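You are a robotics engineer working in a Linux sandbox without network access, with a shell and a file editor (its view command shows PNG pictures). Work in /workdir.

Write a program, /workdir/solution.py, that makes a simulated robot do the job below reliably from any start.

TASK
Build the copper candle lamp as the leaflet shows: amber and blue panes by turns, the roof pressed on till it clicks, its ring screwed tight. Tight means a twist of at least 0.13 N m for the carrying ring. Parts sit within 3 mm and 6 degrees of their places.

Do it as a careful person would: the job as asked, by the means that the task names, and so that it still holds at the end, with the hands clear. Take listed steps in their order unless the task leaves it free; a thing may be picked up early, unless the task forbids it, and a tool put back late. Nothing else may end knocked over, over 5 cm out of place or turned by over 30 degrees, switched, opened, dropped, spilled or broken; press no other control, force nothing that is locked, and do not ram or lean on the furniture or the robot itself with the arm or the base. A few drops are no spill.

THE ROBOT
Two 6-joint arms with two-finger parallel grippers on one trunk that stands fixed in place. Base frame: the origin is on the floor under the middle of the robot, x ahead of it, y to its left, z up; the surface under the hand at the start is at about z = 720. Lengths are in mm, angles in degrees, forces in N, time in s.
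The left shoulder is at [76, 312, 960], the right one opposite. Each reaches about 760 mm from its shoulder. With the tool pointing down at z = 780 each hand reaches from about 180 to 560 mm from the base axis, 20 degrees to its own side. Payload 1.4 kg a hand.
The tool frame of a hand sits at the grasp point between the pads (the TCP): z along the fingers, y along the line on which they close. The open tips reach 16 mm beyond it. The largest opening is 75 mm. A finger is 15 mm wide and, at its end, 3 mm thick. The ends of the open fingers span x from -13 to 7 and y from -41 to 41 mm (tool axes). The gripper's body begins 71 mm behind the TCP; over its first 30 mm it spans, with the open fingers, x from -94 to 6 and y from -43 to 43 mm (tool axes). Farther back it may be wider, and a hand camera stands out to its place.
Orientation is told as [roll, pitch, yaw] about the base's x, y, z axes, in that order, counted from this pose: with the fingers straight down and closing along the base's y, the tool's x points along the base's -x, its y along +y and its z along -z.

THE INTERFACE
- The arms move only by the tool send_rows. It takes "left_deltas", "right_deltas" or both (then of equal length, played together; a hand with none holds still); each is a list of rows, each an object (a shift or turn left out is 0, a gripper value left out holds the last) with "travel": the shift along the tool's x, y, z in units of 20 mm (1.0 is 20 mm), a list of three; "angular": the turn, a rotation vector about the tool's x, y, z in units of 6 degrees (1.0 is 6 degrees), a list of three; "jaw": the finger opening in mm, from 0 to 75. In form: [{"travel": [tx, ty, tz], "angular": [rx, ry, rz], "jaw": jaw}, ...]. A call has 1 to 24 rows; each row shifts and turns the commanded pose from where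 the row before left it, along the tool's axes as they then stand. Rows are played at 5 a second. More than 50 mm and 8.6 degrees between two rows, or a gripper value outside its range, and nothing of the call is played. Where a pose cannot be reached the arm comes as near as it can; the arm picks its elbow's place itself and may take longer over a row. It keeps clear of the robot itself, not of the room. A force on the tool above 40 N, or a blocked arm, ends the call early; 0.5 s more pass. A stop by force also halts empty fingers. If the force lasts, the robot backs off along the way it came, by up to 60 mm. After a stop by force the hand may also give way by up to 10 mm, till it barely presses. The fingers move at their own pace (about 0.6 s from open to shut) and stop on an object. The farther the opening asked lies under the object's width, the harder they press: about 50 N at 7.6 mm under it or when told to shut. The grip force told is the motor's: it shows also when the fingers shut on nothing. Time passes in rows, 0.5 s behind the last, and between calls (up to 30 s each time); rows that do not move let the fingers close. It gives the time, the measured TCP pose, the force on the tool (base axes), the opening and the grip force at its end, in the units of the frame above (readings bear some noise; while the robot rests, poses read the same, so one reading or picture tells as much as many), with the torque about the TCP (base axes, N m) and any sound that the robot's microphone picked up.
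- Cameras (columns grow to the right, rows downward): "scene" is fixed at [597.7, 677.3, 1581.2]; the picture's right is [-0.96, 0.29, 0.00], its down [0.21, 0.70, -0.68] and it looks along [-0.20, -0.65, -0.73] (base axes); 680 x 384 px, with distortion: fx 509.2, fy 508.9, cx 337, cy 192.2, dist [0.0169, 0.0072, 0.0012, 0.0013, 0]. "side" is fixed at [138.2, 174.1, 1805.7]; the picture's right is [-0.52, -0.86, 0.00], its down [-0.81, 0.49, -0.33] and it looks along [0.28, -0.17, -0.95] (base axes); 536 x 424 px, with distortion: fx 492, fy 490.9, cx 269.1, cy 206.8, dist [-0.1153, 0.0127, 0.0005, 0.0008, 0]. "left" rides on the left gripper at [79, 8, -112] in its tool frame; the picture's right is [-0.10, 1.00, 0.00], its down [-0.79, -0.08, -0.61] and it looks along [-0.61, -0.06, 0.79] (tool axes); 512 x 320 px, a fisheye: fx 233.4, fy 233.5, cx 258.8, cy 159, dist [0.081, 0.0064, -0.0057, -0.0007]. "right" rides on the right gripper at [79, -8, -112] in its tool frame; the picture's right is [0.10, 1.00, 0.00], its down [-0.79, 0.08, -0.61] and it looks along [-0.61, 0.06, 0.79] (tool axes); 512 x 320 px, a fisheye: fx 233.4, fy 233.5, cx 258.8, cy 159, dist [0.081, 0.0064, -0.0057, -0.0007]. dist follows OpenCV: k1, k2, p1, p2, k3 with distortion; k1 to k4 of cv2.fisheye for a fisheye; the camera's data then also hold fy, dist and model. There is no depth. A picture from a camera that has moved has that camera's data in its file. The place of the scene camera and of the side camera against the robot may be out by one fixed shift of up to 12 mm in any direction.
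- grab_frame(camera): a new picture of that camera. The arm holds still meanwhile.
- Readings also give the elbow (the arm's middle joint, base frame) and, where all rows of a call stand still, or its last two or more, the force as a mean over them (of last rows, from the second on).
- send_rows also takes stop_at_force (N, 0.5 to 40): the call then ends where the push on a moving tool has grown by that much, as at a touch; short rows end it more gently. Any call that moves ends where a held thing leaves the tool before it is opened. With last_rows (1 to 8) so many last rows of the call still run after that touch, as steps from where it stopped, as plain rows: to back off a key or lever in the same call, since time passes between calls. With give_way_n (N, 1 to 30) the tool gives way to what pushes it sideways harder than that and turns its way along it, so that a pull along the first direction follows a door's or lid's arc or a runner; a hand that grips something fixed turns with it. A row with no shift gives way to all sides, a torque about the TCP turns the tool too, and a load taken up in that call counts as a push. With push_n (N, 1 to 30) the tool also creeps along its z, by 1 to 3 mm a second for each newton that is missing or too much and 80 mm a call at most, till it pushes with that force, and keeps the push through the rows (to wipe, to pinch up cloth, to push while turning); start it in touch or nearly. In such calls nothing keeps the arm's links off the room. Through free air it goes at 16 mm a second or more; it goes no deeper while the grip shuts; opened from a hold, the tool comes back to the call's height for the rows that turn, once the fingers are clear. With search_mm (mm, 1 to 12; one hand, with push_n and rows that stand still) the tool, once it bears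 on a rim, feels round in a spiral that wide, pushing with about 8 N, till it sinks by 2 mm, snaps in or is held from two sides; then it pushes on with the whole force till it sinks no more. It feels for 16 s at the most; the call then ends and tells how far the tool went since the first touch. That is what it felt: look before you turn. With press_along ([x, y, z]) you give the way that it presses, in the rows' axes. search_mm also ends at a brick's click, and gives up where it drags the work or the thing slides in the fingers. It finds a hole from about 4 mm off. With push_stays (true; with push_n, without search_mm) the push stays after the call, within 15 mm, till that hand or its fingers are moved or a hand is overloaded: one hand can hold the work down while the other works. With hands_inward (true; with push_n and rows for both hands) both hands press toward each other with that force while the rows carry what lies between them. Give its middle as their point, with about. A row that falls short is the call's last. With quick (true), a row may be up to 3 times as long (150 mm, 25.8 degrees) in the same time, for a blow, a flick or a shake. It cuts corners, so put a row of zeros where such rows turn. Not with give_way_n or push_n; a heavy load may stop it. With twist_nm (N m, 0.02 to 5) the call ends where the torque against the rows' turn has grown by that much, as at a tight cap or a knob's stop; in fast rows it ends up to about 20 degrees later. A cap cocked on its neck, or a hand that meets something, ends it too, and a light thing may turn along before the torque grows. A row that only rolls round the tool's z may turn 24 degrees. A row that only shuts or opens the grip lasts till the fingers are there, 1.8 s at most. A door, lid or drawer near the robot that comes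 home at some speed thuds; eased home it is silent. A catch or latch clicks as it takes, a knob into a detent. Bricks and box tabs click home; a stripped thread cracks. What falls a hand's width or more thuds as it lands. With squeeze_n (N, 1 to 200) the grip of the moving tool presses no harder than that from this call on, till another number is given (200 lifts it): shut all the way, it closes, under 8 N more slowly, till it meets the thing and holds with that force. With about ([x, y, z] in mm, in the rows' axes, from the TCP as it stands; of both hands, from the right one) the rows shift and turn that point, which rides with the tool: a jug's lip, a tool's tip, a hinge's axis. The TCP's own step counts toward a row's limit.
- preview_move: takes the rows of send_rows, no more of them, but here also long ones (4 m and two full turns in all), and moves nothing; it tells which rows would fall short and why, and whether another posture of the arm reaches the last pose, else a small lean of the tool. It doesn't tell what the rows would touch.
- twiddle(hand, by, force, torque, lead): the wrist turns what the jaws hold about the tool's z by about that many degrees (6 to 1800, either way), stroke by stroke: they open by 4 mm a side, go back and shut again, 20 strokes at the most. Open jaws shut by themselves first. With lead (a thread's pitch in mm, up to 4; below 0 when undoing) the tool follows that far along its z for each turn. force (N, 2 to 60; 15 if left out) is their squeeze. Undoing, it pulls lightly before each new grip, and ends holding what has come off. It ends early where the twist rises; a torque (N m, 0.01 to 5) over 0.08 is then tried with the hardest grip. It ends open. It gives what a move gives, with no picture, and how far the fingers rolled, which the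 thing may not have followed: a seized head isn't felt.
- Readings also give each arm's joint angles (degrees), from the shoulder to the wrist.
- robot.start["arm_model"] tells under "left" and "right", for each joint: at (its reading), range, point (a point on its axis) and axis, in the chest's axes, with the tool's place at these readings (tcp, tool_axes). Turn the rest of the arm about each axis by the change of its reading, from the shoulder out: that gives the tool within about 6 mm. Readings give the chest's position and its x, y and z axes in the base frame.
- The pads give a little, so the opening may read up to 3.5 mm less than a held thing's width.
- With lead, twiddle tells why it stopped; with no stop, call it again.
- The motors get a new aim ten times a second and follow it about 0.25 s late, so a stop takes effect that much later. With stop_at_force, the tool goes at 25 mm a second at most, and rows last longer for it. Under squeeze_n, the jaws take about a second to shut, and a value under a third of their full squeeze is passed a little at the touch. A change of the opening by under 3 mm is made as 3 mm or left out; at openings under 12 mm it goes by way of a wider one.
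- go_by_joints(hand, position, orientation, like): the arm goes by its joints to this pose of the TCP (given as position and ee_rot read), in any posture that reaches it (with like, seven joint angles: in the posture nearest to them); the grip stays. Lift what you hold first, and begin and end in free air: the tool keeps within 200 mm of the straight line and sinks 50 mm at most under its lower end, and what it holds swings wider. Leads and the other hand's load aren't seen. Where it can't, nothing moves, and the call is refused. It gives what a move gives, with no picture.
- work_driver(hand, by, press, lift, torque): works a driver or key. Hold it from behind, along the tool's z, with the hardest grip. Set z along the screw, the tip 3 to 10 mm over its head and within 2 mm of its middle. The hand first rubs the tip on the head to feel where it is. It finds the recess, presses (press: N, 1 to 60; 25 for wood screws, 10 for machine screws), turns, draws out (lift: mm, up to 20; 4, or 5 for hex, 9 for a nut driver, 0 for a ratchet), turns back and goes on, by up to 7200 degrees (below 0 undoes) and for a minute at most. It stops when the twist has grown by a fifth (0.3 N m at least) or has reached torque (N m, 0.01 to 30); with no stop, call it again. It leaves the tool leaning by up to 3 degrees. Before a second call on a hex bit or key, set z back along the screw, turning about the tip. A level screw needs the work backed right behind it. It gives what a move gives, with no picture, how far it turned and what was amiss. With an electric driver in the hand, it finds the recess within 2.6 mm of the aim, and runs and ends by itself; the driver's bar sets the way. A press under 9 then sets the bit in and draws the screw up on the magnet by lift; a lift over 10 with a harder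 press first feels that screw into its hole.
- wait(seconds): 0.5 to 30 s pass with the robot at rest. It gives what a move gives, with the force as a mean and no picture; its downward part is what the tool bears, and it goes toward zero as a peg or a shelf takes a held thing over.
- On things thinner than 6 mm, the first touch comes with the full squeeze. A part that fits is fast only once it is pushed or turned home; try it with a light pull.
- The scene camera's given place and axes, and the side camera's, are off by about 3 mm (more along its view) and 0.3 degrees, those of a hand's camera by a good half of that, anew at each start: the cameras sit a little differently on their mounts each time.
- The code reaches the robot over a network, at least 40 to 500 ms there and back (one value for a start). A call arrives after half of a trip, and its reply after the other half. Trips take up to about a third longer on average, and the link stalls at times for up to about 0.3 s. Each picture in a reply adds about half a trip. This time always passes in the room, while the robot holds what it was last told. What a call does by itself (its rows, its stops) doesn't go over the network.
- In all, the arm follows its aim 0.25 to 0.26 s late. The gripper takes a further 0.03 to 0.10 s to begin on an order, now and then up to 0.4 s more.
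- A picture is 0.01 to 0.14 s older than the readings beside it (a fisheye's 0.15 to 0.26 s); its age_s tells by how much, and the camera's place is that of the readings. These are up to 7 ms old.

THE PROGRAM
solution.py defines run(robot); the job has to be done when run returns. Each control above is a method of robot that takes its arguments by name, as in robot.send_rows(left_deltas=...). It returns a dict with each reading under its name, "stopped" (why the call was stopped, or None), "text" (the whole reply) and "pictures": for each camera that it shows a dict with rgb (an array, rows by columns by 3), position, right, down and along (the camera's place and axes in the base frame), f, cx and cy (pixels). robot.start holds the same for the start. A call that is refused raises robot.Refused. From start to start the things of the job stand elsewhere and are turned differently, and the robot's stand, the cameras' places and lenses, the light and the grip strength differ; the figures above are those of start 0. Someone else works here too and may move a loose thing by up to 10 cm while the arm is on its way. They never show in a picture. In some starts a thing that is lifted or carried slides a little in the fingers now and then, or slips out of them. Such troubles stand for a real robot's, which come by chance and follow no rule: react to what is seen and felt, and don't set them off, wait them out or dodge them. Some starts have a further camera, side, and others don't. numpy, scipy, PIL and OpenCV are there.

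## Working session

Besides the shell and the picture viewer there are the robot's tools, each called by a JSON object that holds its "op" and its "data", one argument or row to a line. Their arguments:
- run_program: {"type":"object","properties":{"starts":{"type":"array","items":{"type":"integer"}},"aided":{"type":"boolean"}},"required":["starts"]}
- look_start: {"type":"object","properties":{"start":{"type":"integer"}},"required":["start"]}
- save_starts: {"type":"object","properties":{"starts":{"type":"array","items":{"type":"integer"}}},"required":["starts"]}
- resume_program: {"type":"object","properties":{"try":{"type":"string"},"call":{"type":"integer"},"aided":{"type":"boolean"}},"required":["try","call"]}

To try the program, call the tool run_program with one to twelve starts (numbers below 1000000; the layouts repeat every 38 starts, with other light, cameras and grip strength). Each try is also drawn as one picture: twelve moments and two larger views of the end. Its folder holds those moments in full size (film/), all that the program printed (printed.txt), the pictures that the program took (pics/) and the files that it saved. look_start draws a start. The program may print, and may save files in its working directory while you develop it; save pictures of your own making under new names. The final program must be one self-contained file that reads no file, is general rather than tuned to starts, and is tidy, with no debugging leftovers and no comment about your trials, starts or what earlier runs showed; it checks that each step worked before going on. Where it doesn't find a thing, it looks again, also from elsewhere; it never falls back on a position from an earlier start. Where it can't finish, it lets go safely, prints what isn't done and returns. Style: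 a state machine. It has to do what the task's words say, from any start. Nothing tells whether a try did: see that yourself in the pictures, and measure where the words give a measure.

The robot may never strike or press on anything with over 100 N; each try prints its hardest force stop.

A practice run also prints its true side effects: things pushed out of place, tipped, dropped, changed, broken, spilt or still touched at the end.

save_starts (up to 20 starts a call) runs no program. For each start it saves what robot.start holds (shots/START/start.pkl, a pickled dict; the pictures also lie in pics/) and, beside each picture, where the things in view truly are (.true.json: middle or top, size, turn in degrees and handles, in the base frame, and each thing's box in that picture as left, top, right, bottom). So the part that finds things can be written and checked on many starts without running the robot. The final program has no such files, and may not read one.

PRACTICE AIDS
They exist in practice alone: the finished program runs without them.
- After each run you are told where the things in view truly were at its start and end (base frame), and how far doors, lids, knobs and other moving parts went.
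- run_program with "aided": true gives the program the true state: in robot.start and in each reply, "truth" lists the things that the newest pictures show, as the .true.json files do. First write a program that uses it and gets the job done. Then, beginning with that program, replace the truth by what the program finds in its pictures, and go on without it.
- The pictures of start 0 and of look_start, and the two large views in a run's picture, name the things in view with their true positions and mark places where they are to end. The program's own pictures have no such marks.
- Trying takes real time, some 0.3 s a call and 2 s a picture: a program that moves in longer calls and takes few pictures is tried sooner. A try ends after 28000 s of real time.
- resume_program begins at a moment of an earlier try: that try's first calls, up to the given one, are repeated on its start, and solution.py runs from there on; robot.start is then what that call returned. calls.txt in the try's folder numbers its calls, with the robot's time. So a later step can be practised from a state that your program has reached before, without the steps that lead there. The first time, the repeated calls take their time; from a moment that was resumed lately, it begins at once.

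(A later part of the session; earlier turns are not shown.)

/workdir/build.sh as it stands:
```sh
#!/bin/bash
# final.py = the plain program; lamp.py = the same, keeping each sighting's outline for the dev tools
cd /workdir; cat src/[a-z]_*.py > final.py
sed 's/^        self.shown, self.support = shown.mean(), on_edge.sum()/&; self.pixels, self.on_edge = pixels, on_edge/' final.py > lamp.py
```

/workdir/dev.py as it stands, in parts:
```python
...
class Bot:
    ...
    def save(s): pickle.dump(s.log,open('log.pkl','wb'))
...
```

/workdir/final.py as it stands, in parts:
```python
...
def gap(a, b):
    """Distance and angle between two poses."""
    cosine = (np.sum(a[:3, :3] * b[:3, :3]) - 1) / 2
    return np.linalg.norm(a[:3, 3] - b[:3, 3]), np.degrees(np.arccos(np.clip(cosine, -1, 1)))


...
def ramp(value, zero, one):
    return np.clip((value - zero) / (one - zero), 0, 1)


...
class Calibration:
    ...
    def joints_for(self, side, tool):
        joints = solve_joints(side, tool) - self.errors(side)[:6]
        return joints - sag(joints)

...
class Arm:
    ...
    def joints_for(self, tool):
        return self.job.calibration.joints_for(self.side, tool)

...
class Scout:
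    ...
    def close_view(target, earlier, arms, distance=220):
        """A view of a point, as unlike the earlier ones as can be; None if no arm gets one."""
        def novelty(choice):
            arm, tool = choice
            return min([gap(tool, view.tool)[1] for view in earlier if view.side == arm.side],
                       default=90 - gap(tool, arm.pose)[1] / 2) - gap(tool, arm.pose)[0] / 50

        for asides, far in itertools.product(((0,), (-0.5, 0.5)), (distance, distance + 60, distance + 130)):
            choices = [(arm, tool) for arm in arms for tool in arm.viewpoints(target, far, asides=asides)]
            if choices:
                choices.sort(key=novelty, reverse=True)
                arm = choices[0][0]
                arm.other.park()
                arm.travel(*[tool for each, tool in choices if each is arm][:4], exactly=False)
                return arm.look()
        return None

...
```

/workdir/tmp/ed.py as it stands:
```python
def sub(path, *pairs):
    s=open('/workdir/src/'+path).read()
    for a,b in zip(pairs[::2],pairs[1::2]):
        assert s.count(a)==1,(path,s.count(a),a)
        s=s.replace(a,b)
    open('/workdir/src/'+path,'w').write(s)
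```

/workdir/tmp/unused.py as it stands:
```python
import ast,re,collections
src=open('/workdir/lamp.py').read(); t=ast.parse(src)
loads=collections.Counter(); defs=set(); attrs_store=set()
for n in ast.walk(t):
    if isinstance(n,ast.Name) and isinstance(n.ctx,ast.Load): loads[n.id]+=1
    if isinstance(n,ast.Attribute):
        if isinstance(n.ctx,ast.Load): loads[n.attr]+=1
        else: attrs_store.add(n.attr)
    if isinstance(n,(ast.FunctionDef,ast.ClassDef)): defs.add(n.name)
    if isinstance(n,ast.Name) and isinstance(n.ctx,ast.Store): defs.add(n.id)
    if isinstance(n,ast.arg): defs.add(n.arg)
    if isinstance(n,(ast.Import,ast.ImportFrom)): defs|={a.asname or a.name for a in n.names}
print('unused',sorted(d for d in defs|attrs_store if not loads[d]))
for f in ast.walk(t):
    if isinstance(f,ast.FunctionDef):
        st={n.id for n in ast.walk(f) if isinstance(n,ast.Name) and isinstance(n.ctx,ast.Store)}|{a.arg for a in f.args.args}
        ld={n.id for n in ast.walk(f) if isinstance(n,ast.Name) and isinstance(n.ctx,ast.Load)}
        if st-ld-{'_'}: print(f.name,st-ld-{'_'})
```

```bash
cd /workdir/tmp && f=$(grep -l "def novelty" ../src/*.py) && echo $f && python - <<'E'
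from ed import sub
import glob, os
f=[os.path.basename(x) for x in glob.glob('../src/*.py') if 'def novelty' in open(x).read()][0]
sub(f,'''        """A view of a point, as unlike the earlier ones as can be; None if no arm gets one."""
        def novelty(choice):
            arm, tool = choice
            return min([gap(tool, view.tool)[1] for view in earlier if view.side == arm.side],
                       default=90 - gap(tool, arm.pose)[1] / 2) - gap(tool, arm.pose)[0] / 50
''','''        """A view of a point, as unlike the earlier ones as can be, rather with a bent elbow; None if no arm gets one."""
        def novelty(choice):
            arm, tool = choice
            unlike = min([gap(tool, view.tool)[1] for view in earlier if view.side == arm.side],
                         default=90 - gap(tool, arm.pose)[1] / 2)
            return unlike - gap(tool, arm.pose)[0] / 50 - 40 * ramp(arm.joints_for(tool)[2], 42, 27)
''')
E
cd /workdir && ./build.sh; awk 'length>132' final.py; python tmp/unused.py; cp final.py solution.py; cp final.py tmp/final_062.py; diff tmp/final_060.py solution.py
```

```text
../src/e_scout.py
unused ['_']
1115c1115
<         """A view of a point, as unlike the earlier ones as can be; None if no arm gets one."""
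---
>         """A view of a point, as unlike the earlier ones as can be, rather with a bent elbow; None if no arm gets one."""
1118,1119c1118,1120
<             return min([gap(tool, view.tool)[1] for view in earlier if view.side == arm.side],
<                        default=90 - gap(tool, arm.pose)[1] / 2) - gap(tool, arm.pose)[0] / 50
---
>             unlike = min([gap(tool, view.tool)[1] for view in earlier if view.side == arm.side],
>                          default=90 - gap(tool, arm.pose)[1] / 2)
>             return unlike - gap(tool, arm.pose)[0] / 50 - 40 * ramp(arm.joints_for(tool)[2], 42, 27)
```

{"op": "run_program", "data": {
  "starts": [158,159,160,161,162,163,164,166,167,168,169,193]
}}

```text
start 158: the program ran to its end; ended at 1179 s after 749 calls; force stops 0; side effects: none; picture: runs/062_start158/film.png
truly, at the start (base frame, mm): copper frame middle [345.0, 73.0, 780.0], turned -102.0 degrees; candle holder middle [508.0, 159.0, 743.0], turned 102.0 degrees; short candle middle [285.0, 294.0, 750.0], turned -131.0 degrees; amber pane middle [409.0, 384.0, 777.0], turned -101.0 degrees; blue pane middle [393.0, 300.0, 777.0], turned -101.0 degrees; amber pane middle [442.0, 290.0, 777.0], turned -101.0 degrees; blue pane middle [458.0, 374.0, 777.0], turned -101.0 degrees; amber pane middle [507.0, 365.0, 777.0], turned -101.0 degrees; blue pane middle [491.0, 280.0, 777.0], turned -101.0 degrees; copper roof middle [474.0, -146.0, 765.0], turned -90.0 degrees; carrying ring middle [262.0, -221.0, 728.0], turned 102.0 degrees; pane rack middle [450.0, 332.0, 732.0], turned -101.0 degrees; button peg middle [340.0, 590.0, 748.0], turned 180.0 degrees; button peg middle [390.0, 590.0, 748.0], turned 180.0 degrees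; cedar rail middle [445.0, 590.0, 801.0], turned -90.0 degrees; rail rack middle [425.0, 590.0, 733.0], turned -90.0 degrees
truly, at the end (base frame, mm): copper frame middle [347.0, 70.0, 780.0], turned -121.0 degrees; candle holder middle [347.0, 69.0, 756.0], turned 88.0 degrees; short candle middle [347.0, 70.0, 791.0], turned 126.0 degrees; amber pane middle [395.0, 96.0, 789.0], turned -61.0 degrees; blue pane middle [300.0, 43.0, 789.0], turned 119.0 degrees; amber pane middle [301.0, 97.0, 789.0], turned -121.0 degrees; blue pane middle [394.0, 42.0, 789.0], turned -121.0 degrees; amber pane middle [346.0, 16.0, 789.0], turned 179.0 degrees; blue pane middle [348.0, 124.0, 789.0], turned -1.0 degrees; copper roof middle [347.0, 70.0, 877.0], turned -61.0 degrees; carrying ring middle [347.0, 70.0, 940.0], turned 148.0 degrees; pane rack middle [450.0, 332.0, 732.0], turned -101.0 degrees; cedar rail middle [445.0, 590.0, 801.0], turned -90.0 degrees; button peg middle [340.0, 590.0, 748.0], turned 180.0 degrees; button peg middle [390.0, 590.0, 748.0], turned 180.0 degrees; cedar rail middle [505.0, 590.0, 801.0], turned -90.0 degrees
Setback: the blue pane 1 does not find its grooves
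Setback: the blue pane 1 does not find its grooves
Setback: the blue pane 1 can't be put in as it is held
Setback: the blue pane 1 is not where it was
The lamp is built.

start 159: the program ran to its end; ended at 1039 s after 570 calls; force stops 0; side effects: none; picture: runs/062_start159/film.png
truly, at the start (base frame, mm): copper frame middle [571.0, 28.0, 780.0], turned -94.0 degrees; candle holder middle [429.0, 19.0, 743.0], turned 135.0 degrees; short candle middle [392.0, 82.0, 750.0], turned -144.0 degrees; amber pane middle [468.0, 303.0, 777.0], turned -105.0 degrees; blue pane middle [446.0, 220.0, 777.0], turned -105.0 degrees; amber pane middle [495.0, 207.0, 777.0], turned -105.0 degrees; blue pane middle [516.0, 290.0, 777.0], turned -105.0 degrees; amber pane middle [565.0, 278.0, 777.0], turned -105.0 degrees; blue pane middle [543.0, 195.0, 777.0], turned -105.0 degrees; copper roof middle [609.0, -180.0, 765.0], turned -105.0 degrees; carrying ring middle [472.0, -270.0, 728.0], turned 33.0 degrees; button peg middle [490.0, 540.0, 748.0], turned 180.0 degrees; button peg middle [540.0, 540.0, 748.0], turned 180.0 degrees; cedar rail middle [595.0, 540.0, 801.0], turned -90.0 degrees; rail rack middle [575.0, 540.0, 733.0], turned -90.0 degrees; pane rack middle [506.0, 249.0, 732.0], turned -105.0 degrees
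truly, at the end (base frame, mm): copper frame middle [442.0, 46.0, 780.0], turned -73.0 degrees; candle holder middle [442.0, 47.0, 756.0], turned -161.0 degrees; short candle middle [442.0, 47.0, 791.0], turned -167.0 degrees; amber pane middle [403.0, 83.0, 789.0], turned -133.0 degrees; blue pane middle [454.0, 99.0, 789.0], turned 167.0 degrees; amber pane middle [494.0, 62.0, 789.0], turned -73.0 degrees; blue pane middle [481.0, 9.0, 789.0], turned -133.0 degrees; amber pane middle [430.0, -6.0, 789.0], turned 167.0 degrees; blue pane middle [390.0, 30.0, 789.0], turned -73.0 degrees; copper roof middle [442.0, 46.0, 877.0], turned -74.0 degrees; carrying ring middle [442.0, 46.0, 940.0], turned 167.0 degrees; button peg middle [490.0, 540.0, 748.0], turned 180.0 degrees; pane rack middle [506.0, 249.0, 732.0], turned -105.0 degrees; button peg middle [540.0, 540.0, 748.0], turned 180.0 degrees; cedar rail middle [595.0, 540.0, 801.0], turned -90.0 degrees; rail rack middle [575.0, 540.0, 733.0], turned -90.0 degrees
Setback: the roof is not where it was
The lamp is built.

start 160: the program ran to its end; ended at 864 s after 621 calls; force stops 0; side effects: none; picture: runs/062_start160/film.png
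truly, at the start (base frame, mm): copper frame middle [547.0, 30.0, 780.0], turned -3.0 degrees; candle holder middle [389.0, 34.0, 743.0], turned -109.0 degrees; short candle middle [395.0, 136.0, 750.0], turned 139.0 degrees; amber pane middle [500.0, 271.0, 777.0], turned -91.0 degrees; blue pane middle [498.0, 185.0, 777.0], turned -91.0 degrees; amber pane middle [548.0, 185.0, 777.0], turned -91.0 degrees; blue pane middle [550.0, 271.0, 777.0], turned -91.0 degrees; amber pane middle [600.0, 270.0, 777.0], turned -91.0 degrees; blue pane middle [598.0, 184.0, 777.0], turned -91.0 degrees; copper roof middle [611.0, -257.0, 765.0], turned -96.0 degrees; carrying ring middle [424.0, -71.0, 728.0], turned 96.0 degrees; pane rack middle [549.0, 228.0, 732.0], turned -91.0 degrees; button peg middle [490.0, 490.0, 748.0], turned 180.0 degrees; button peg middle [540.0, 490.0, 748.0], turned 180.0 degrees; cedar rail middle [595.0, 490.0, 801.0], turned -90.0 degrees; rail rack middle [575.0, 490.0, 733.0], turned -90.0 degrees
truly, at the end (base frame, mm): copper frame middle [434.0, 54.0, 780.0], turned -23.0 degrees; candle holder middle [434.0, 54.0, 756.0], turned -87.0 degrees; short candle middle [434.0, 54.0, 791.0], turned 116.0 degrees; amber pane middle [488.0, 61.0, 789.0], turned -83.0 degrees; blue pane middle [381.0, 47.0, 789.0], turned -82.0 degrees; amber pane middle [401.0, 97.0, 789.0], turned -142.0 degrees; blue pane middle [454.0, 104.0, 789.0], turned 158.0 degrees; amber pane middle [414.0, 5.0, 789.0], turned 158.0 degrees; blue pane middle [468.0, 12.0, 789.0], turned -142.0 degrees; copper roof middle [434.0, 54.0, 877.0], turned -82.0 degrees; carrying ring middle [434.0, 54.0, 940.0], turned 158.0 degrees; button peg middle [490.0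, 490.0, 748.0], turned 180.0 degrees; button peg middle [540.0, 490.0, 748.0], turned 180.0 degrees; cedar rail middle [595.0, 490.0, 801.0], turned -90.0 degrees; pane rack middle [549.0, 228.0, 732.0], turned -91.0 degrees; rail rack middle [575.0, 490.0, 733.0], turned -90.0 degrees
Setback: the blue pane 1 does not find its grooves
The lamp is built.

start 161: the program ran to its end; ended at 859 s after 523 calls; force stops 0; side effects: none; picture: runs/062_start161/film.png
truly, at the start (base frame, mm): copper frame middle [491.0, 27.0, 780.0], turned 49.0 degrees; candle holder middle [448.0, -167.0, 743.0], turned -89.0 degrees; short candle middle [324.0, 113.0, 750.0], turned 92.0 degrees; amber pane middle [494.0, 362.0, 777.0], turned -106.0 degrees; blue pane middle [470.0, 279.0, 777.0], turned -106.0 degrees; amber pane middle [519.0, 266.0, 777.0], turned -106.0 degrees; blue pane middle [542.0, 348.0, 777.0], turned -106.0 degrees; amber pane middle [590.0, 335.0, 777.0], turned -106.0 degrees; blue pane middle [567.0, 252.0, 777.0], turned -106.0 degrees; copper roof middle [575.0, -180.0, 765.0], turned -90.0 degrees; carrying ring middle [379.0, -215.0, 728.0], turned -80.0 degrees; pane rack middle [530.0, 307.0, 732.0], turned -106.0 degrees; button peg middle [440.0, 540.0, 748.0], turned 180.0 degrees; button peg middle [490.0, 540.0, 748.0], turned 180.0 degrees; cedar rail middle [545.0, 540.0, 801.0], turned -90.0 degrees; rail rack middle [525.0, 540.0, 733.0], turned -90.0 degrees
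truly, at the end (base frame, mm): copper frame middle [405.0, 66.0, 780.0], turned 36.0 degrees; candle holder middle [405.0, 66.0, 756.0], turned -71.0 degrees; short candle middle [405.0, 66.0, 791.0], turned 91.0 degrees; amber pane middle [426.0, 116.0, 789.0], turned 156.0 degrees; blue pane middle [384.0, 17.0, 789.0], turned 156.0 degrees; amber pane middle [351.0, 60.0, 789.0], turned -83.0 degrees; blue pane middle [372.0, 109.0, 789.0], turned -144.0 degrees; amber pane middle [437.0, 22.0, 789.0], turned -144.0 degrees; blue pane middle [458.0, 72.0, 789.0], turned -84.0 degrees; copper roof middle [405.0, 66.0, 877.0], turned -24.0 degrees; carrying ring middle [405.0, 66.0, 940.0], turned -23.0 degrees; button peg middle [440.0, 540.0, 748.0], turned 180.0 degrees; button peg middle [490.0, 540.0, 748.0], turned 180.0 degrees; cedar rail middle [545.0, 540.0, 801.0], turned -90.0 degrees; pane rack middle [530.0, 307.0, 732.0], turned -106.0 degrees; rail rack middle [525.0, 540.0, 733.0], turned -90.0 degrees
The lamp is built.

start 162: the program ran to its end; ended at 1058 s after 554 calls; force stops 0; side effects: none; picture: runs/062_start162/film.png
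truly, at the start (base frame, mm): copper frame middle [406.0, -14.0, 780.0], turned 167.0 degrees; candle holder middle [524.0, -201.0, 743.0], turned 63.0 degrees; short candle middle [358.0, 107.0, 750.0], turned -81.0 degrees; amber pane middle [414.0, 255.0, 777.0], turned -57.0 degrees; blue pane middle [461.0, 183.0, 777.0], turned -57.0 degrees; amber pane middle [503.0, 211.0, 777.0], turned -57.0 degrees; blue pane middle [455.0, 283.0, 777.0], turned -57.0 degrees; amber pane middle [497.0, 310.0, 777.0], turned -57.0 degrees; blue pane middle [544.0, 238.0, 777.0], turned -57.0 degrees; copper roof middle [499.0, -353.0, 765.0], turned -88.0 degrees; carrying ring middle [425.0, -208.0, 728.0], turned 168.0 degrees; button peg middle [390.0, 490.0, 748.0], turned 180.0 degrees; button peg middle [440.0, 490.0, 748.0], turned 180.0 degrees; cedar rail middle [495.0, 490.0, 801.0], turned -90.0 degrees; drilled stile middle [340.0, 750.0, 738.0], turned -90.0 degrees; rail rack middle [475.0, 490.0, 733.0], turned -90.0 degrees
truly, at the end (base frame, mm): copper frame middle [412.0, -18.0, 780.0], turned 151.0 degrees; candle holder middle [412.0, -17.0, 756.0], turned 2.0 degrees; short candle middle [412.0, -17.0, 791.0], turned -136.0 degrees; amber pane middle [358.0, -19.0, 789.0], turned -89.0 degrees; blue pane middle [384.0, 29.0, 789.0], turned -149.0 degrees; amber pane middle [440.0, -64.0, 789.0], turned -149.0 degrees; blue pane middle [386.0, -65.0, 789.0], turned 151.0 degrees; amber pane middle [438.0, 30.0, 789.0], turned 151.0 degrees; blue pane middle [466.0, -17.0, 789.0], turned -89.0 degrees; copper roof middle [412.0, -18.0, 877.0], turned -29.0 degrees; carrying ring middle [412.0, -18.0, 940.0], turned 161.0 degrees; button peg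 middle [390.0, 490.0, 748.0], turned 180.0 degrees; cedar rail middle [495.0, 490.0, 801.0], turned -90.0 degrees; button peg middle [440.0, 490.0, 748.0], turned 180.0 degrees; rail rack middle [475.0, 490.0, 733.0], turned -90.0 degrees; cedar rail middle [555.0, 490.0, 801.0], turned -90.0 degrees
Setback: the holder has slipped out of the fingers
Setback: the candle is not where it was
The lamp is built.

start 163: the program ran to its end; ended at 996 s after 578 calls; force stops 0; side effects: none; picture: runs/062_start163/film.png
truly, at the start (base frame, mm): copper frame middle [523.0, -32.0, 780.0], turned -91.0 degrees; candle holder middle [440.0, -233.0, 743.0], turned -12.0 degrees; short candle middle [382.0, -74.0, 750.0], turned -43.0 degrees; amber pane middle [469.0, 207.0, 777.0], turned -77.0 degrees; blue pane middle [488.0, 123.0, 777.0], turned -77.0 degrees; amber pane middle [537.0, 134.0, 777.0], turned -77.0 degrees; blue pane middle [518.0, 218.0, 777.0], turned -77.0 degrees; amber pane middle [567.0, 229.0, 777.0], turned -77.0 degrees; blue pane middle [586.0, 145.0, 777.0], turned -77.0 degrees; copper roof middle [625.0, -280.0, 765.0], turned -90.0 degrees; carrying ring middle [403.0, -161.0, 728.0], turned -174.0 degrees; pane rack middle [528.0, 176.0, 732.0], turned -77.0 degrees; button peg middle [490.0, 440.0, 748.0], turned 180.0 degrees; button peg middle [540.0, 440.0, 748.0], turned 180.0 degrees; cedar rail middle [595.0, 440.0, 801.0], turned -90.0 degrees; rail rack middle [575.0, 440.0, 733.0], turned -90.0 degrees
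truly, at the end (base frame, mm): copper frame middle [439.0, -6.0, 780.0], turned -89.0 degrees; candle holder middle [440.0, -6.0, 756.0], turned 36.0 degrees; short candle middle [440.0, -6.0, 791.0], turned -31.0 degrees; amber pane middle [385.0, -7.0, 789.0], turned -89.0 degrees; blue pane middle [411.0, 40.0, 789.0], turned -149.0 degrees; amber pane middle [467.0, -52.0, 789.0], turned -149.0 degrees; blue pane middle [414.0, -53.0, 789.0], turned 151.0 degrees; amber pane middle [465.0, 41.0, 789.0], turned 151.0 degrees; blue pane middle [494.0, -5.0, 789.0], turned -89.0 degrees; copper roof middle [439.0, -6.0, 877.0], turned -88.0 degrees; carrying ring middle [439.0, -6.0, 940.0], turned 151.0 degrees; button peg middle [490.0, 440.0, 748.0], turned 180.0 degrees; button peg middle [540.0, 440.0, 748.0], turned 180.0 degrees; cedar rail middle [595.0, 440.0, 801.0], turned -90.0 degrees; rail rack middle [575.0, 440.0, 733.0], turned -90.0 degrees; pane rack middle [528.0, 176.0, 732.0], turned -77.0 degrees
The lamp is built.

start 164: the program ran to its end; ended at 968 s after 557 calls; force stops 0; side effects: none; picture: runs/062_start164/film.png
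truly, at the start (base frame, mm): copper frame middle [364.0, 62.0, 780.0], turned 24.0 degrees; candle holder middle [247.0, 263.0, 743.0], turned 94.0 degrees; short candle middle [216.0, 70.0, 750.0], turned 133.0 degrees; amber pane middle [335.0, 329.0, 777.0], turned -91.0 degrees; blue pane middle [334.0, 243.0, 777.0], turned -91.0 degrees; amber pane middle [384.0, 242.0, 777.0], turned -91.0 degrees; blue pane middle [385.0, 328.0, 777.0], turned -91.0 degrees; amber pane middle [435.0, 328.0, 777.0], turned -91.0 degrees; blue pane middle [434.0, 242.0, 777.0], turned -91.0 degrees; copper roof middle [451.0, -133.0, 765.0], turned 177.0 degrees; carrying ring middle [349.0, -257.0, 728.0], turned -149.0 degrees; pane rack middle [384.0, 285.0, 732.0], turned -91.0 degrees; cedar rail middle [445.0, 540.0, 801.0], turned -90.0 degrees; button peg middle [340.0, 540.0, 748.0], turned 180.0 degrees; button peg middle [390.0, 540.0, 748.0], turned 180.0 degrees; candle lamp leaflet middle [656.0, 53.0, 853.0], turned -90.0 degrees
truly, at the end (base frame, mm): copper frame middle [369.0, 63.0, 780.0], turned 7.0 degrees; candle holder middle [370.0, 63.0, 756.0], turned 101.0 degrees; short candle middle [370.0, 63.0, 791.0], turned 149.0 degrees; amber pane middle [327.0, 30.0, 789.0], turned 127.0 degrees; blue pane middle [413.0, 96.0, 789.0], turned -53.0 degrees; amber pane middle [362.0, 117.0, 789.0], turned -173.0 degrees; blue pane middle [320.0, 83.0, 789.0], turned -112.0 degrees; amber pane middle [420.0, 42.0, 789.0], turned -113.0 degrees; blue pane middle [376.0, 9.0, 789.0], turned -173.0 degrees; copper roof middle [370.0, 63.0, 877.0], turned -173.0 degrees; carrying ring middle [370.0, 63.0, 940.0], turned 157.0 degrees; cedar rail middle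 [445.0, 540.0, 801.0], turned -90.0 degrees; button peg middle [340.0, 540.0, 748.0], turned 180.0 degrees; pane rack middle [384.0, 285.0, 732.0], turned -91.0 degrees; button peg middle [390.0, 540.0, 748.0], turned 180.0 degrees; cedar rail middle [505.0, 540.0, 801.0], turned -90.0 degrees
Setback: the blue pane 1 has slipped out of the fingers
The lamp is built.

start 166: the program ran to its end; ended at 804 s after 540 calls; force stops 0; side effects: none; picture: runs/062_start166/film.png
truly, at the start (base frame, mm): copper frame middle [481.0, 19.0, 780.0], turned -93.0 degrees; candle holder middle [603.0, -29.0, 743.0], turned -63.0 degrees; short candle middle [347.0, -34.0, 750.0], turned -76.0 degrees; amber pane middle [460.0, 316.0, 777.0], turned -82.0 degrees; blue pane middle [472.0, 231.0, 777.0], turned -82.0 degrees; amber pane middle [521.0, 237.0, 777.0], turned -82.0 degrees; blue pane middle [509.0, 323.0, 777.0], turned -82.0 degrees; amber pane middle [559.0, 329.0, 777.0], turned -82.0 degrees; blue pane middle [571.0, 244.0, 777.0], turned -82.0 degrees; copper roof middle [543.0, -229.0, 765.0], turned -90.0 degrees; carrying ring middle [380.0, -198.0, 728.0], turned -36.0 degrees; button peg middle [440.0, 540.0, 748.0], turned 180.0 degrees; button peg middle [490.0, 540.0, 748.0], turned 180.0 degrees; cedar rail middle [545.0, 540.0, 801.0], turned -90.0 degrees; rail rack middle [525.0, 540.0, 733.0], turned -90.0 degrees; drilled stile middle [390.0, 800.0, 738.0], turned -90.0 degrees
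truly, at the end (base frame, mm): copper frame middle [388.0, 51.0, 780.0], turned -84.0 degrees; candle holder middle [389.0, 51.0, 756.0], turned -82.0 degrees; short candle middle [389.0, 51.0, 791.0], turned -72.0 degrees; amber pane middle [367.0, 2.0, 789.0], turned 156.0 degrees; blue pane middle [410.0, 101.0, 789.0], turned 156.0 degrees; amber pane middle [356.0, 95.0, 789.0], turned -143.0 degrees; blue pane middle [334.0, 45.0, 789.0], turned -84.0 degrees; amber pane middle [442.0, 57.0, 789.0], turned -84.0 degrees; blue pane middle [421.0, 8.0, 789.0], turned -144.0 degrees; copper roof middle [388.0, 51.0, 877.0], turned -24.0 degrees; carrying ring middle [388.0, 51.0, 940.0], turned -25.0 degrees; button peg middle [440.0, 540.0, 748.0], turned 180.0 degrees; pane rack middle [515.0, 280.0, 732.0], turned -82.0 degrees; button peg middle [490.0, 540.0, 748.0], turned 180.0 degrees; cedar rail middle [545.0, 540.0, 801.0], turned -90.0 degrees; rail rack middle [525.0, 540.0, 733.0], turned -90.0 degrees
The lamp is built.

start 167: the program ran to its end; ended at 770 s after 556 calls; force stops 0; side effects: none; picture: runs/062_start167/film.png
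truly, at the start (base frame, mm): copper frame middle [505.0, 19.0, 780.0], turned 94.0 degrees; candle holder middle [386.0, -43.0, 743.0], turned -11.0 degrees; short candle middle [398.0, 111.0, 750.0], turned 97.0 degrees; amber pane middle [434.0, 282.0, 777.0], turned -91.0 degrees; blue pane middle [432.0, 196.0, 777.0], turned -91.0 degrees; amber pane middle [482.0, 195.0, 777.0], turned -91.0 degrees; blue pane middle [484.0, 281.0, 777.0], turned -91.0 degrees; amber pane middle [534.0, 280.0, 777.0], turned -91.0 degrees; blue pane middle [532.0, 194.0, 777.0], turned -91.0 degrees; copper roof middle [510.0, -282.0, 765.0], turned -72.0 degrees; carrying ring middle [506.0, -136.0, 728.0], turned -27.0 degrees; pane rack middle [483.0, 238.0, 732.0], turned -91.0 degrees; button peg middle [490.0, 490.0, 748.0], turned 180.0 degrees; button peg middle [540.0, 490.0, 748.0], turned 180.0 degrees; cedar rail middle [595.0, 490.0, 801.0], turned -90.0 degrees
truly, at the end (base frame, mm): copper frame middle [438.0, 58.0, 780.0], turned 103.0 degrees; candle holder middle [438.0, 58.0, 756.0], turned 0.0 degrees; short candle middle [438.0, 58.0, 791.0], turned 85.0 degrees; amber pane middle [386.0, 46.0, 789.0], turned -77.0 degrees; blue pane middle [401.0, 98.0, 789.0], turned -137.0 degrees; amber pane middle [475.0, 19.0, 789.0], turned -137.0 degrees; blue pane middle [423.0, 6.0, 789.0], turned 163.0 degrees; amber pane middle [454.0, 109.0, 789.0], turned 163.0 degrees; blue pane middle [491.0, 70.0, 789.0], turned -77.0 degrees; copper roof middle [438.0, 58.0, 877.0], turned -17.0 degrees; carrying ring middle [438.0, 58.0, 940.0], turned -16.0 degrees; button peg middle [490.0, 490.0, 748.0], turned 180.0 degrees; pane rack middle [483.0,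 238.0, 732.0], turned -91.0 degrees; button peg middle [540.0, 490.0, 748.0], turned 180.0 degrees; cedar rail middle [595.0, 490.0, 801.0], turned -90.0 degrees; rail rack middle [575.0, 490.0, 733.0], turned -90.0 degrees
The lamp is built.

start 168: the program ran to its end; ended at 926 s after 588 calls; force stops 0; side effects: none; picture: runs/062_start168/film.png
truly, at the start (base frame, mm): copper frame middle [379.0, 42.0, 780.0], turned -91.0 degrees; candle holder middle [546.0, -21.0, 743.0], turned 33.0 degrees; short candle middle [332.0, 163.0, 750.0], turned 74.0 degrees; amber pane middle [416.0, 311.0, 777.0], turned -57.0 degrees; blue pane middle [463.0, 239.0, 777.0], turned -57.0 degrees; amber pane middle [505.0, 266.0, 777.0], turned -57.0 degrees; blue pane middle [458.0, 339.0, 777.0], turned -57.0 degrees; amber pane middle [500.0, 366.0, 777.0], turned -57.0 degrees; blue pane middle [547.0, 294.0, 777.0], turned -57.0 degrees; copper roof middle [567.0, -175.0, 765.0], turned -88.0 degrees; carrying ring middle [457.0, -250.0, 728.0], turned 177.0 degrees; button peg middle [440.0, 540.0, 748.0], turned 180.0 degrees; button peg middle [490.0, 540.0, 748.0], turned 180.0 degrees; cedar rail middle [545.0, 540.0, 801.0], turned -90.0 degrees; drilled stile middle [390.0, 800.0, 738.0], turned -90.0 degrees; rail rack middle [525.0, 540.0, 733.0], turned -90.0 degrees
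truly, at the end (base frame, mm): copper frame middle [387.0, 45.0, 780.0], turned -112.0 degrees; candle holder middle [387.0, 46.0, 756.0], turned 31.0 degrees; short candle middle [387.0, 46.0, 791.0], turned 60.0 degrees; amber pane middle [429.0, 79.0, 789.0], turned 128.0 degrees; blue pane middle [437.0, 25.0, 789.0], turned -112.0 degrees; amber pane middle [337.0, 65.0, 789.0], turned -112.0 degrees; blue pane middle [344.0, 12.0, 789.0], turned 128.0 degrees; amber pane middle [395.0, -8.0, 789.0], turned -172.0 degrees; blue pane middle [379.0, 99.0, 789.0], turned -172.0 degrees; copper roof middle [387.0, 45.0, 877.0], turned -52.0 degrees; carrying ring middle [387.0, 45.0, 940.0], turned -120.0 degrees; button peg middle [440.0, 540.0, 748.0], turned 180.0 degrees; pane rack middle [482.0, 303.0, 732.0], turned -57.0 degrees; button peg middle [490.0, 540.0, 748.0], turned 180.0 degrees; cedar rail middle [545.0, 540.0, 801.0], turned -90.0 degrees; rail rack middle [525.0, 540.0, 733.0], turned -90.0 degrees
The lamp is built.

start 169: the program ran to its end; ended at 884 s after 529 calls; force stops 0; side effects: none; picture: runs/062_start169/film.png
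truly, at the start (base frame, mm): copper frame middle [500.0, -23.0, 780.0], turned 113.0 degrees; candle holder middle [641.0, -59.0, 743.0], turned -74.0 degrees; short candle middle [473.0, 148.0, 750.0], turned 14.0 degrees; amber pane middle [463.0, 320.0, 777.0], turned -76.0 degrees; blue pane middle [484.0, 237.0, 777.0], turned -76.0 degrees; amber pane middle [532.0, 249.0, 777.0], turned -76.0 degrees; blue pane middle [511.0, 332.0, 777.0], turned -76.0 degrees; amber pane middle [560.0, 345.0, 777.0], turned -76.0 degrees; blue pane middle [581.0, 261.0, 777.0], turned -76.0 degrees; copper roof middle [527.0, -311.0, 765.0], turned 86.0 degrees; carrying ring middle [432.0, -184.0, 728.0], turned 82.0 degrees; button peg middle [490.0, 540.0, 748.0], turned 180.0 degrees; button peg middle [540.0, 540.0, 748.0], turned 180.0 degrees; drilled stile middle [440.0, 800.0, 738.0], turned -90.0 degrees; cedar rail middle [595.0, 540.0, 801.0], turned -90.0 degrees; rail rack middle [575.0, 540.0, 733.0], turned -90.0 degrees
truly, at the end (base frame, mm): copper frame middle [437.0, 45.0, 780.0], turned 98.0 degrees; candle holder middle [438.0, 46.0, 756.0], turned -82.0 degrees; short candle middle [438.0, 46.0, 791.0], turned -27.0 degrees; amber pane middle [457.0, 96.0, 789.0], turned 158.0 degrees; blue pane middle [404.0, 87.0, 789.0], turned -142.0 degrees; amber pane middle [471.0, 3.0, 789.0], turned -142.0 degrees; blue pane middle [491.0, 53.0, 789.0], turned -82.0 degrees; amber pane middle [384.0, 37.0, 789.0], turned -82.0 degrees; blue pane middle [418.0, -5.0, 789.0], turned 158.0 degrees; copper roof middle [437.0, 45.0, 877.0], turned 97.0 degrees; carrying ring middle [437.0, 45.0, 940.0], turned 157.0 degrees; button peg middle [490.0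, 540.0, 748.0], turned 180.0 degrees; pane rack middle [522.0, 291.0, 732.0], turned -76.0 degrees; button peg middle [540.0, 540.0, 748.0], turned 180.0 degrees; cedar rail middle [595.0, 540.0, 801.0], turned -90.0 degrees; rail rack middle [575.0, 540.0, 733.0], turned -90.0 degrees
The lamp is built.

start 193: the program ran to its end; ended at 849 s after 604 calls; force stops 0; side effects: none; picture: runs/062_start193/film.png
truly, at the start (base frame, mm): copper frame middle [487.0, -27.0, 780.0], turned 95.0 degrees; candle holder middle [360.0, 5.0, 743.0], turned 163.0 degrees; short candle middle [313.0, 132.0, 750.0], turned -118.0 degrees; amber pane middle [433.0, 306.0, 777.0], turned -124.0 degrees; blue pane middle [384.0, 235.0, 777.0], turned -124.0 degrees; amber pane middle [426.0, 207.0, 777.0], turned -124.0 degrees; blue pane middle [474.0, 278.0, 777.0], turned -124.0 degrees; amber pane middle [516.0, 249.0, 777.0], turned -124.0 degrees; blue pane middle [467.0, 178.0, 777.0], turned -124.0 degrees; copper roof middle [564.0, -236.0, 765.0], turned -97.0 degrees; carrying ring middle [388.0, -171.0, 728.0], turned 51.0 degrees; pane rack middle [450.0, 242.0, 732.0], turned -124.0 degrees; button peg middle [390.0, 490.0, 748.0], turned 180.0 degrees; cedar rail middle [495.0, 490.0, 801.0], turned -90.0 degrees; button peg middle [440.0, 490.0, 748.0], turned 180.0 degrees; cedar rail middle [555.0, 490.0, 801.0], turned -90.0 degrees
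truly, at the end (base frame, mm): copper frame middle [413.0, 48.0, 780.0], turned 91.0 degrees; candle holder middle [413.0, 48.0, 756.0], turned -178.0 degrees; short candle middle [413.0, 48.0, 791.0], turned -178.0 degrees; amber pane middle [439.0, 96.0, 789.0], turned 151.0 degrees; blue pane middle [387.0, 1.0, 789.0], turned 151.0 degrees; amber pane middle [359.0, 47.0, 789.0], turned -89.0 degrees; blue pane middle [385.0, 94.0, 789.0], turned -149.0 degrees; amber pane middle [441.0, 2.0, 789.0], turned -149.0 degrees; blue pane middle [467.0, 49.0, 789.0], turned -89.0 degrees; copper roof middle [413.0, 48.0, 877.0], turned -29.0 degrees; carrying ring middle [413.0, 48.0, 940.0], turned 142.0 degrees; button peg middle [390.0, 490.0, 748.0], turned 180.0 degrees; cedar rail middle [495.0, 490.0, 801.0], turned -90.0 degrees; button peg middle [440.0, 490.0, 748.0], turned 180.0 degrees; pane rack middle [450.0, 242.0, 732.0], turned -124.0 degrees; cedar rail middle [555.0, 490.0, 801.0], turned -90.0 degrees
The lamp is built.
```

```bash
cd /workdir; sed -n 1846,1985p solution.py; grep -l "grooves" runs/0[4-6]*/printed.txt
```

```text
    def back_off(self, arm):
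        """Lifts a hand, and what it holds, clear of the work."""
        arm.resume()
        height = 40
        if not arm.held:
            arm.release(12)
        elif np.linalg.norm((arm.held.centre - self.frame.centre)[:2]) < 100:
            lowest = apply(arm.held.pose, arm.held.shape.hull)[:, 2].min()
            height = max(TABLE + self.frame.shape.height + 25 - lowest, 10)
        heights = [z for z in np.linspace(0, height, 9)[1:] if arm.margin(shift(z=z) @ arm.pose) > 0]
        if heights and not arm.parked:
            arm.glide(shift(z=heights[-1]) @ arm.aim, rest=1)

    # -- putting in

    def watch(self, arm, part=True, frame=True, again=True):
        """Sights the held part and the frame in one picture; the roof hides the frame from its own hand."""
        observed = arm.held.shape is ROOF
        view = (arm.other if observed else arm).look()
        if part and self.scout.sight_held(view, arm, FROM_OTHER_HAND if observed else UNMOVED).match < 0.2:
            raise Trouble(f"the {arm.held_name} does not show as it was held")
        if frame:
            self.scout.sight(view, "frame", again=again)
        if arm.held.shape is CANDLE:
            self.scout.sight_across(view, arm)
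            self.scout.sight_cup(view)

    def offset(self, arm, place):
        return (inverse(self.frame.pose) @ arm.held.pose)[:3, 3] - place[:3, 3]

    def align(self, arm, place, tolerance, **watched):
        """Brings the held part to a place in the lamp, by sight; only the first move may go down."""
        for attempt in range(6):
            goal = untwisted(arm.held.shape, self.frame.pose @ place, arm.held.pose)
            too_high = max(arm.held.pose[2, 3] - goal[2, 3], 0) if attempt else 0
            arm.nudge(shift(z=too_high) @ goal @ inverse(arm.held.pose))
            self.watch(arm, **watched)
            if np.linalg.norm(self.offset(arm, place)[:2]) < tolerance:
                return

    @staticmethod
    def post_observer(arm, target, leans):
        """Sets the other hand where its camera sees a point from the side."""
        observer, across = arm.other, arm.pose[:3, 1]

        def merit(tool):
            sight = target - apply(tool, observer.eye)
            square = abs(unit(sight) @ across) + unit(sight)[2] - abs(unit(sight) @ tool[:3, 1]) / 3
            return square - np.linalg.norm(sight) / 300 + min(observer.margin(tool), 20) / 100

        spots = [tool for distance in (220, 260, 310, 370)
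                 for tool in observer.viewpoints(target, distance, leans, (-0.5, -0.25, 0, 0.25, 0.5))]
        observer.travel(*sorted(spots, key=merit, reverse=True)[:12:2])

    def carry(self, arm, seats):
        """Takes the held part to above the best of its seats; returns that seat."""
        handling, grip = HANDLING[arm.held.shape], inverse(arm.held.place)
        rate = self.planner.rate_place(arm, arm.held_name)
        seat = max(seats, key=lambda seat: rate(grip, seat))
        if rate(grip, seat) <= 0:
            raise Awkward(f"the {arm.held_name} can't be put in as it is held")
        arm.other.park()
        arm.travel(shift(z=handling.hover) @ self.frame.pose @ seat @ grip)
        return seat

    def fit_inside(self, arm, seat):
        """Lowers the holder or the candle between the posts and presses it into its seat, if need be nearer or farther."""
        handling = HANDLING[arm.held.shape]
        self.watch(arm, part=False, again=False)
        self.align(arm, shift(z=handling.hover) @ seat, 3, part=False)
        to_camera = unit((inverse(self.frame.pose) @ arm.pose)[:3, 0] * [1, 1, 0])
        for nearer, feel in ((-0.2, {}), (-0.7, {}), (-2, {}), (1.5, {}), (-0.5, {"search_mm": 3})):
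            for height, tolerance in ((22, 2.5), (6, 1.0)):
                self.align(arm, shift(*nearer * to_camera + (handling.entry + height) * UP) @ seat, tolerance, part=False)
            arm.press(6, rows=10, **feel)
            self.watch(arm, part=False)
            if np.all(np.abs(self.offset(arm, seat)) < [8, 8, handling.entry / 3 + 1]):
                return self.let_go(arm, seat, self.frame)
            self.correct_depth(arm, handling.entry + HEIGHT_BIAS - self.offset(arm, seat)[2])
            arm.lift_off()
        raise Trouble(f"the {arm.held_name} does not go into its seat")

    @staticmethod
    def correct_depth(arm, higher):
        """Brings a held part's record near the height of what it has touched, along the line of sight, where it is least sure."""
        sight = arm.held.pose[:3, 3] - apply(arm.pose, arm.eye)
        if 1.8 < abs(higher) < 12:
            arm.held.pose = shift(*0.75 * sight * higher / sight[2]) @ arm.held.pose

    def probe_grooves(self, arm, seat, way):
        """Moves a pane by (aside, depth) steps, counted from the posts' tops; tells whether it has followed them in."""
        entry, across = HANDLING[arm.held.shape].entry, arm.held.pose[:3, 1]
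        height = self.offset(arm, seat)[2] - entry
        arm.glide(*[shift(*(aside * across - (height + depth) * UP)) @ arm.aim for aside, depth in way], speed=15, rest=2)
        self.watch(arm)
        beside, _, height = inverse(seat)[:3, :3] @ self.offset(arm, seat)
        return abs(beside) < 3 and entry - height > 0.75 * way[-1][1] - 2

    def fit_pane(self, arm, seat):
        """Finds the grooves with the pane's lower corners, lowers it as far as the fingers allow and lets it slide home."""
        name, handling = arm.held_name, HANDLING[arm.held.shape]
        self.watch(arm, again=False)
        for beside in (0, 0, 1.2, -1.2, 0, 0):
            self.align(arm, shift(z=handling.entry + 5) @ seat @ shift(x=beside), 1.0)
            start = arm.aim
            if all(self.probe_grooves(arm, seat, way) for way in (WIGGLE, [(0, 15)])):
                break
            arm.glide(start, shift(z=18) @ start, speed=30, rest=1)
            self.watch(arm)
        else:
            raise Trouble(f"the {name} does not find its grooves")
        lowest = drop_height(arm.held.shape, seat @ inverse(arm.held.place))
        for height in (lowest / 2 + 47, lowest):
            arm.nudge(self.frame.pose @ shift(z=height) @ seat @ inverse(arm.held.pose))
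            if self.offset(arm, seat)[2] > height + 10:
                raise Trouble(f"the {name} does not run down its grooves")
        self.let_go(arm, seat, self.frame)
        if not self.scout.shows_seated(arm.look(), self.things[name]):
            raise Lost(name)

    def fit_roof(self, arm, seat):
        """Lowers the roof until its skirt goes over the posts."""
        handling = HANDLING[ROOF]
        self.post_observer(arm, apply(self.frame.pose, seat[:3, 3]), (35, 45, 55))
        self.watch(arm, again=False)
        for _ in range(4):
            self.align(arm, shift(z=handling.entry + 14) @ seat, 2)
            self.align(arm, shift(z=handling.entry + 4) @ seat, 1.2, frame=False)
            arm.press(5, search_mm=4)
            self.watch(arm, frame=False)
            if self.offset(arm, seat)[2] < 5:
                break
            arm.lift_off()
        else:
            raise Trouble("the roof does not go over the posts")
        self.let_go(arm, seat, self.frame)
        self.frame.shape = ROOFED_FRAME
        del self.things["roof"]

    def press_roof(self, arm, grip):
runs/045_start100/printed.txt
runs/062_start158/printed.txt
runs/062_start160/printed.txt
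```

```bash
cd /workdir && for s in 158 160; do grep -n wait runs/062_start$s/calls.txt | tr '\n' ' '; echo; done; sed -n 2184,2224p solution.py
```

```text
288:288 418.4 s wait 335:335 483.3 s wait 340:340 491.4 s wait 389:389 573.1 s wait 
285:285 369.0 s wait 
    def recover(self):
        """Gets the hands clear, finds again what has gone astray, and takes the work up where it stands."""
        self.reply = self.robot.wait(seconds=1)
        for arm in self.arms.values():
            arm.check_hold()
        for arm in self.arms.values():
            self.worker.back_off(arm)
        if not self.surveyed:
            return self.survey
        if isinstance(self.trouble, Lost):
            self.room.missing.add(self.trouble.name)
        for name in sorted(self.room.missing):
            self.scout.search(name)
            self.room.missing.remove(name)
        mounted = {name for name, thing in self.things.items() if thing.parent is self.things["frame"]}
        if self.left and self.plan.name in mounted & set(self.left):
            return self.next_part
        self.left = self.left or ([] if "ring" in mounted else ["ring"])
        arm = self.holding
        if arm and self.plan.seats and not isinstance(self.trouble, Awkward) and self.worker.inspect(arm):
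            return self.hand_over if self.plan.meeting and arm is self.plan.arm else self.put_in
        if arm:
            self.scout.search(self.worker.put_aside(arm))
        return self.choose

    def withdraw(self):
        """Lets go safely and takes the hands clear."""
        for arm in self.arms.values():
            self.worker.back_off(arm)
            if arm.held:
                self.worker.put_aside(arm)
            arm.park()
        return self.report

    def report(self):
        undone = [f"the {name} is not put in" for name in self.left] + ([] if self.tight else ["the ring is not screwed tight"])
        print("Not done: " + "; ".join(undone) if undone else "The lamp is built.")


def run(robot):
    Job(robot).run()
```

View /workdir/runs/062_start158/film.png

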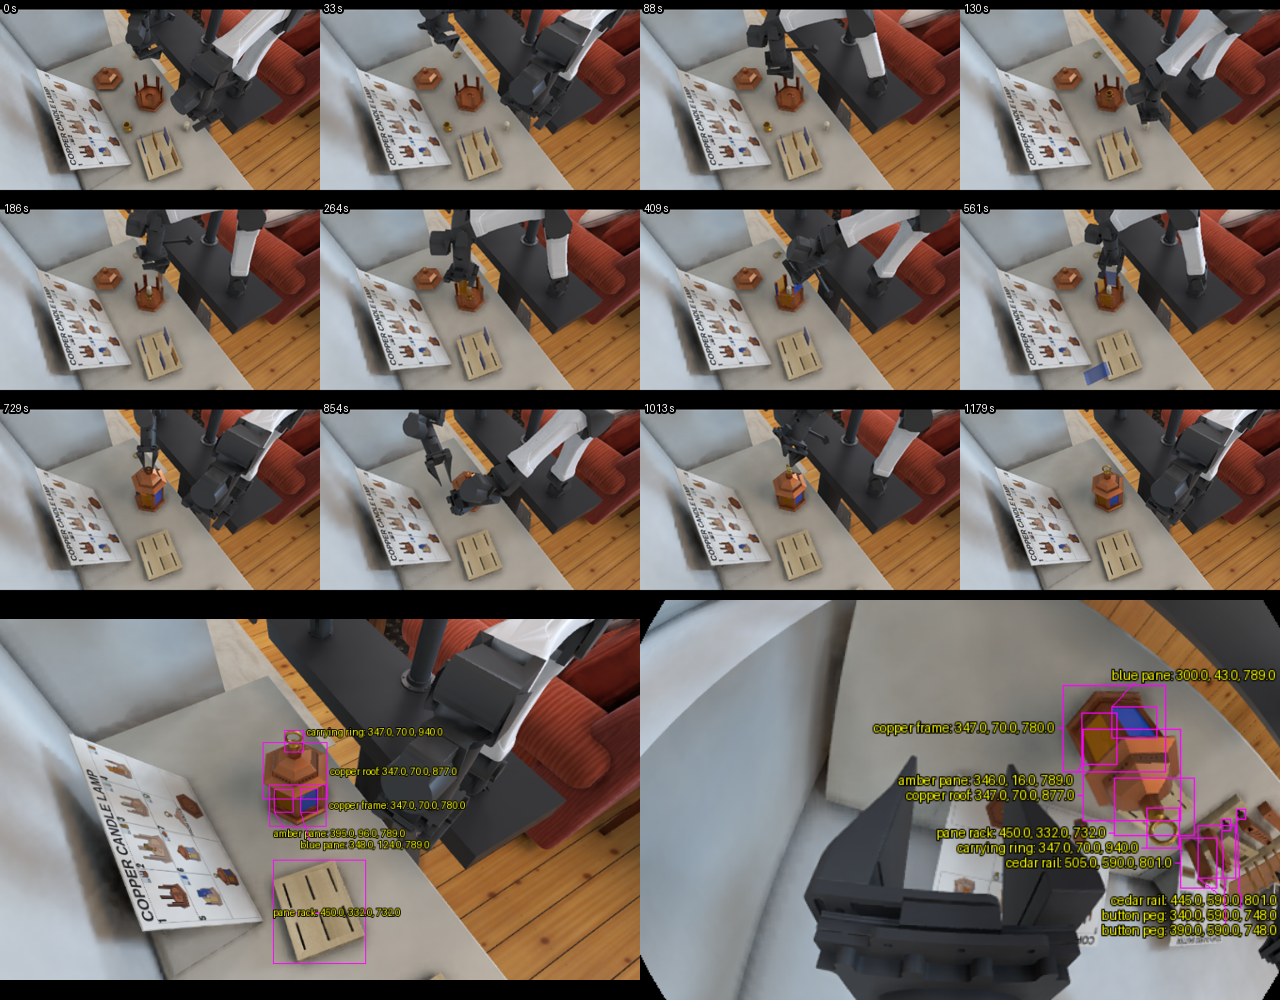

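```bash
cd /workdir && cat > tmp/strip.py <<'E'
import sys, glob, os
from PIL import Image, ImageDraw
def pics(run):
    calls=[l.split() for l in open(f'runs/{run}/calls.txt')]
    grabs=[(int(c[0]),float(c[1])) for c in calls if c[3]=='grab_frame']
    fs=[f for f in sorted(glob.glob(f'runs/{run}/pics/*.png')) if not os.path.basename(f).startswith('000')]
    return list(zip(grabs,fs))
if __name__=='__main__':
    run,a,b,step=sys.argv[1],int(sys.argv[2]),int(sys.argv[3]),int(sys.argv[4])
    box=tuple(map(int,sys.argv[5].split(','))) if len(sys.argv)>5 else (156,20,356,220)
    sel=[(g,f) for g,f in pics(run) if a<=g[0]<=b][::step]
    w,h=box[2]-box[0],box[3]-box[1]; k=1.5
    W,H=int(w*k),int(h*k); cols=5
    im=Image.new('RGB',(W*cols,H*((len(sel)+cols-1)//cols)))
    for i,(g,f) in enumerate(sel):
        t=Image.open(f).crop(box).resize((W,H),Image.BICUBIC); ImageDraw.Draw(t).text((3,3),f'{g[0]} {g[1]} {os.path.basename(f)}',fill='yellow')
        im.paste(t,(W*(i%cols),H*(i//cols)))
    im.save('tmp/strip.png'); print(len(sel),im.size)
E
python tmp/strip.py 062_start158 236 290 2; cp tmp/strip.png tmp/strip158.png; python tmp/strip.py 062_start160 232 300 2; cp tmp/strip.png tmp/strip160.png
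```

```text
13 (1500, 900)
17 (1500, 1200)
```

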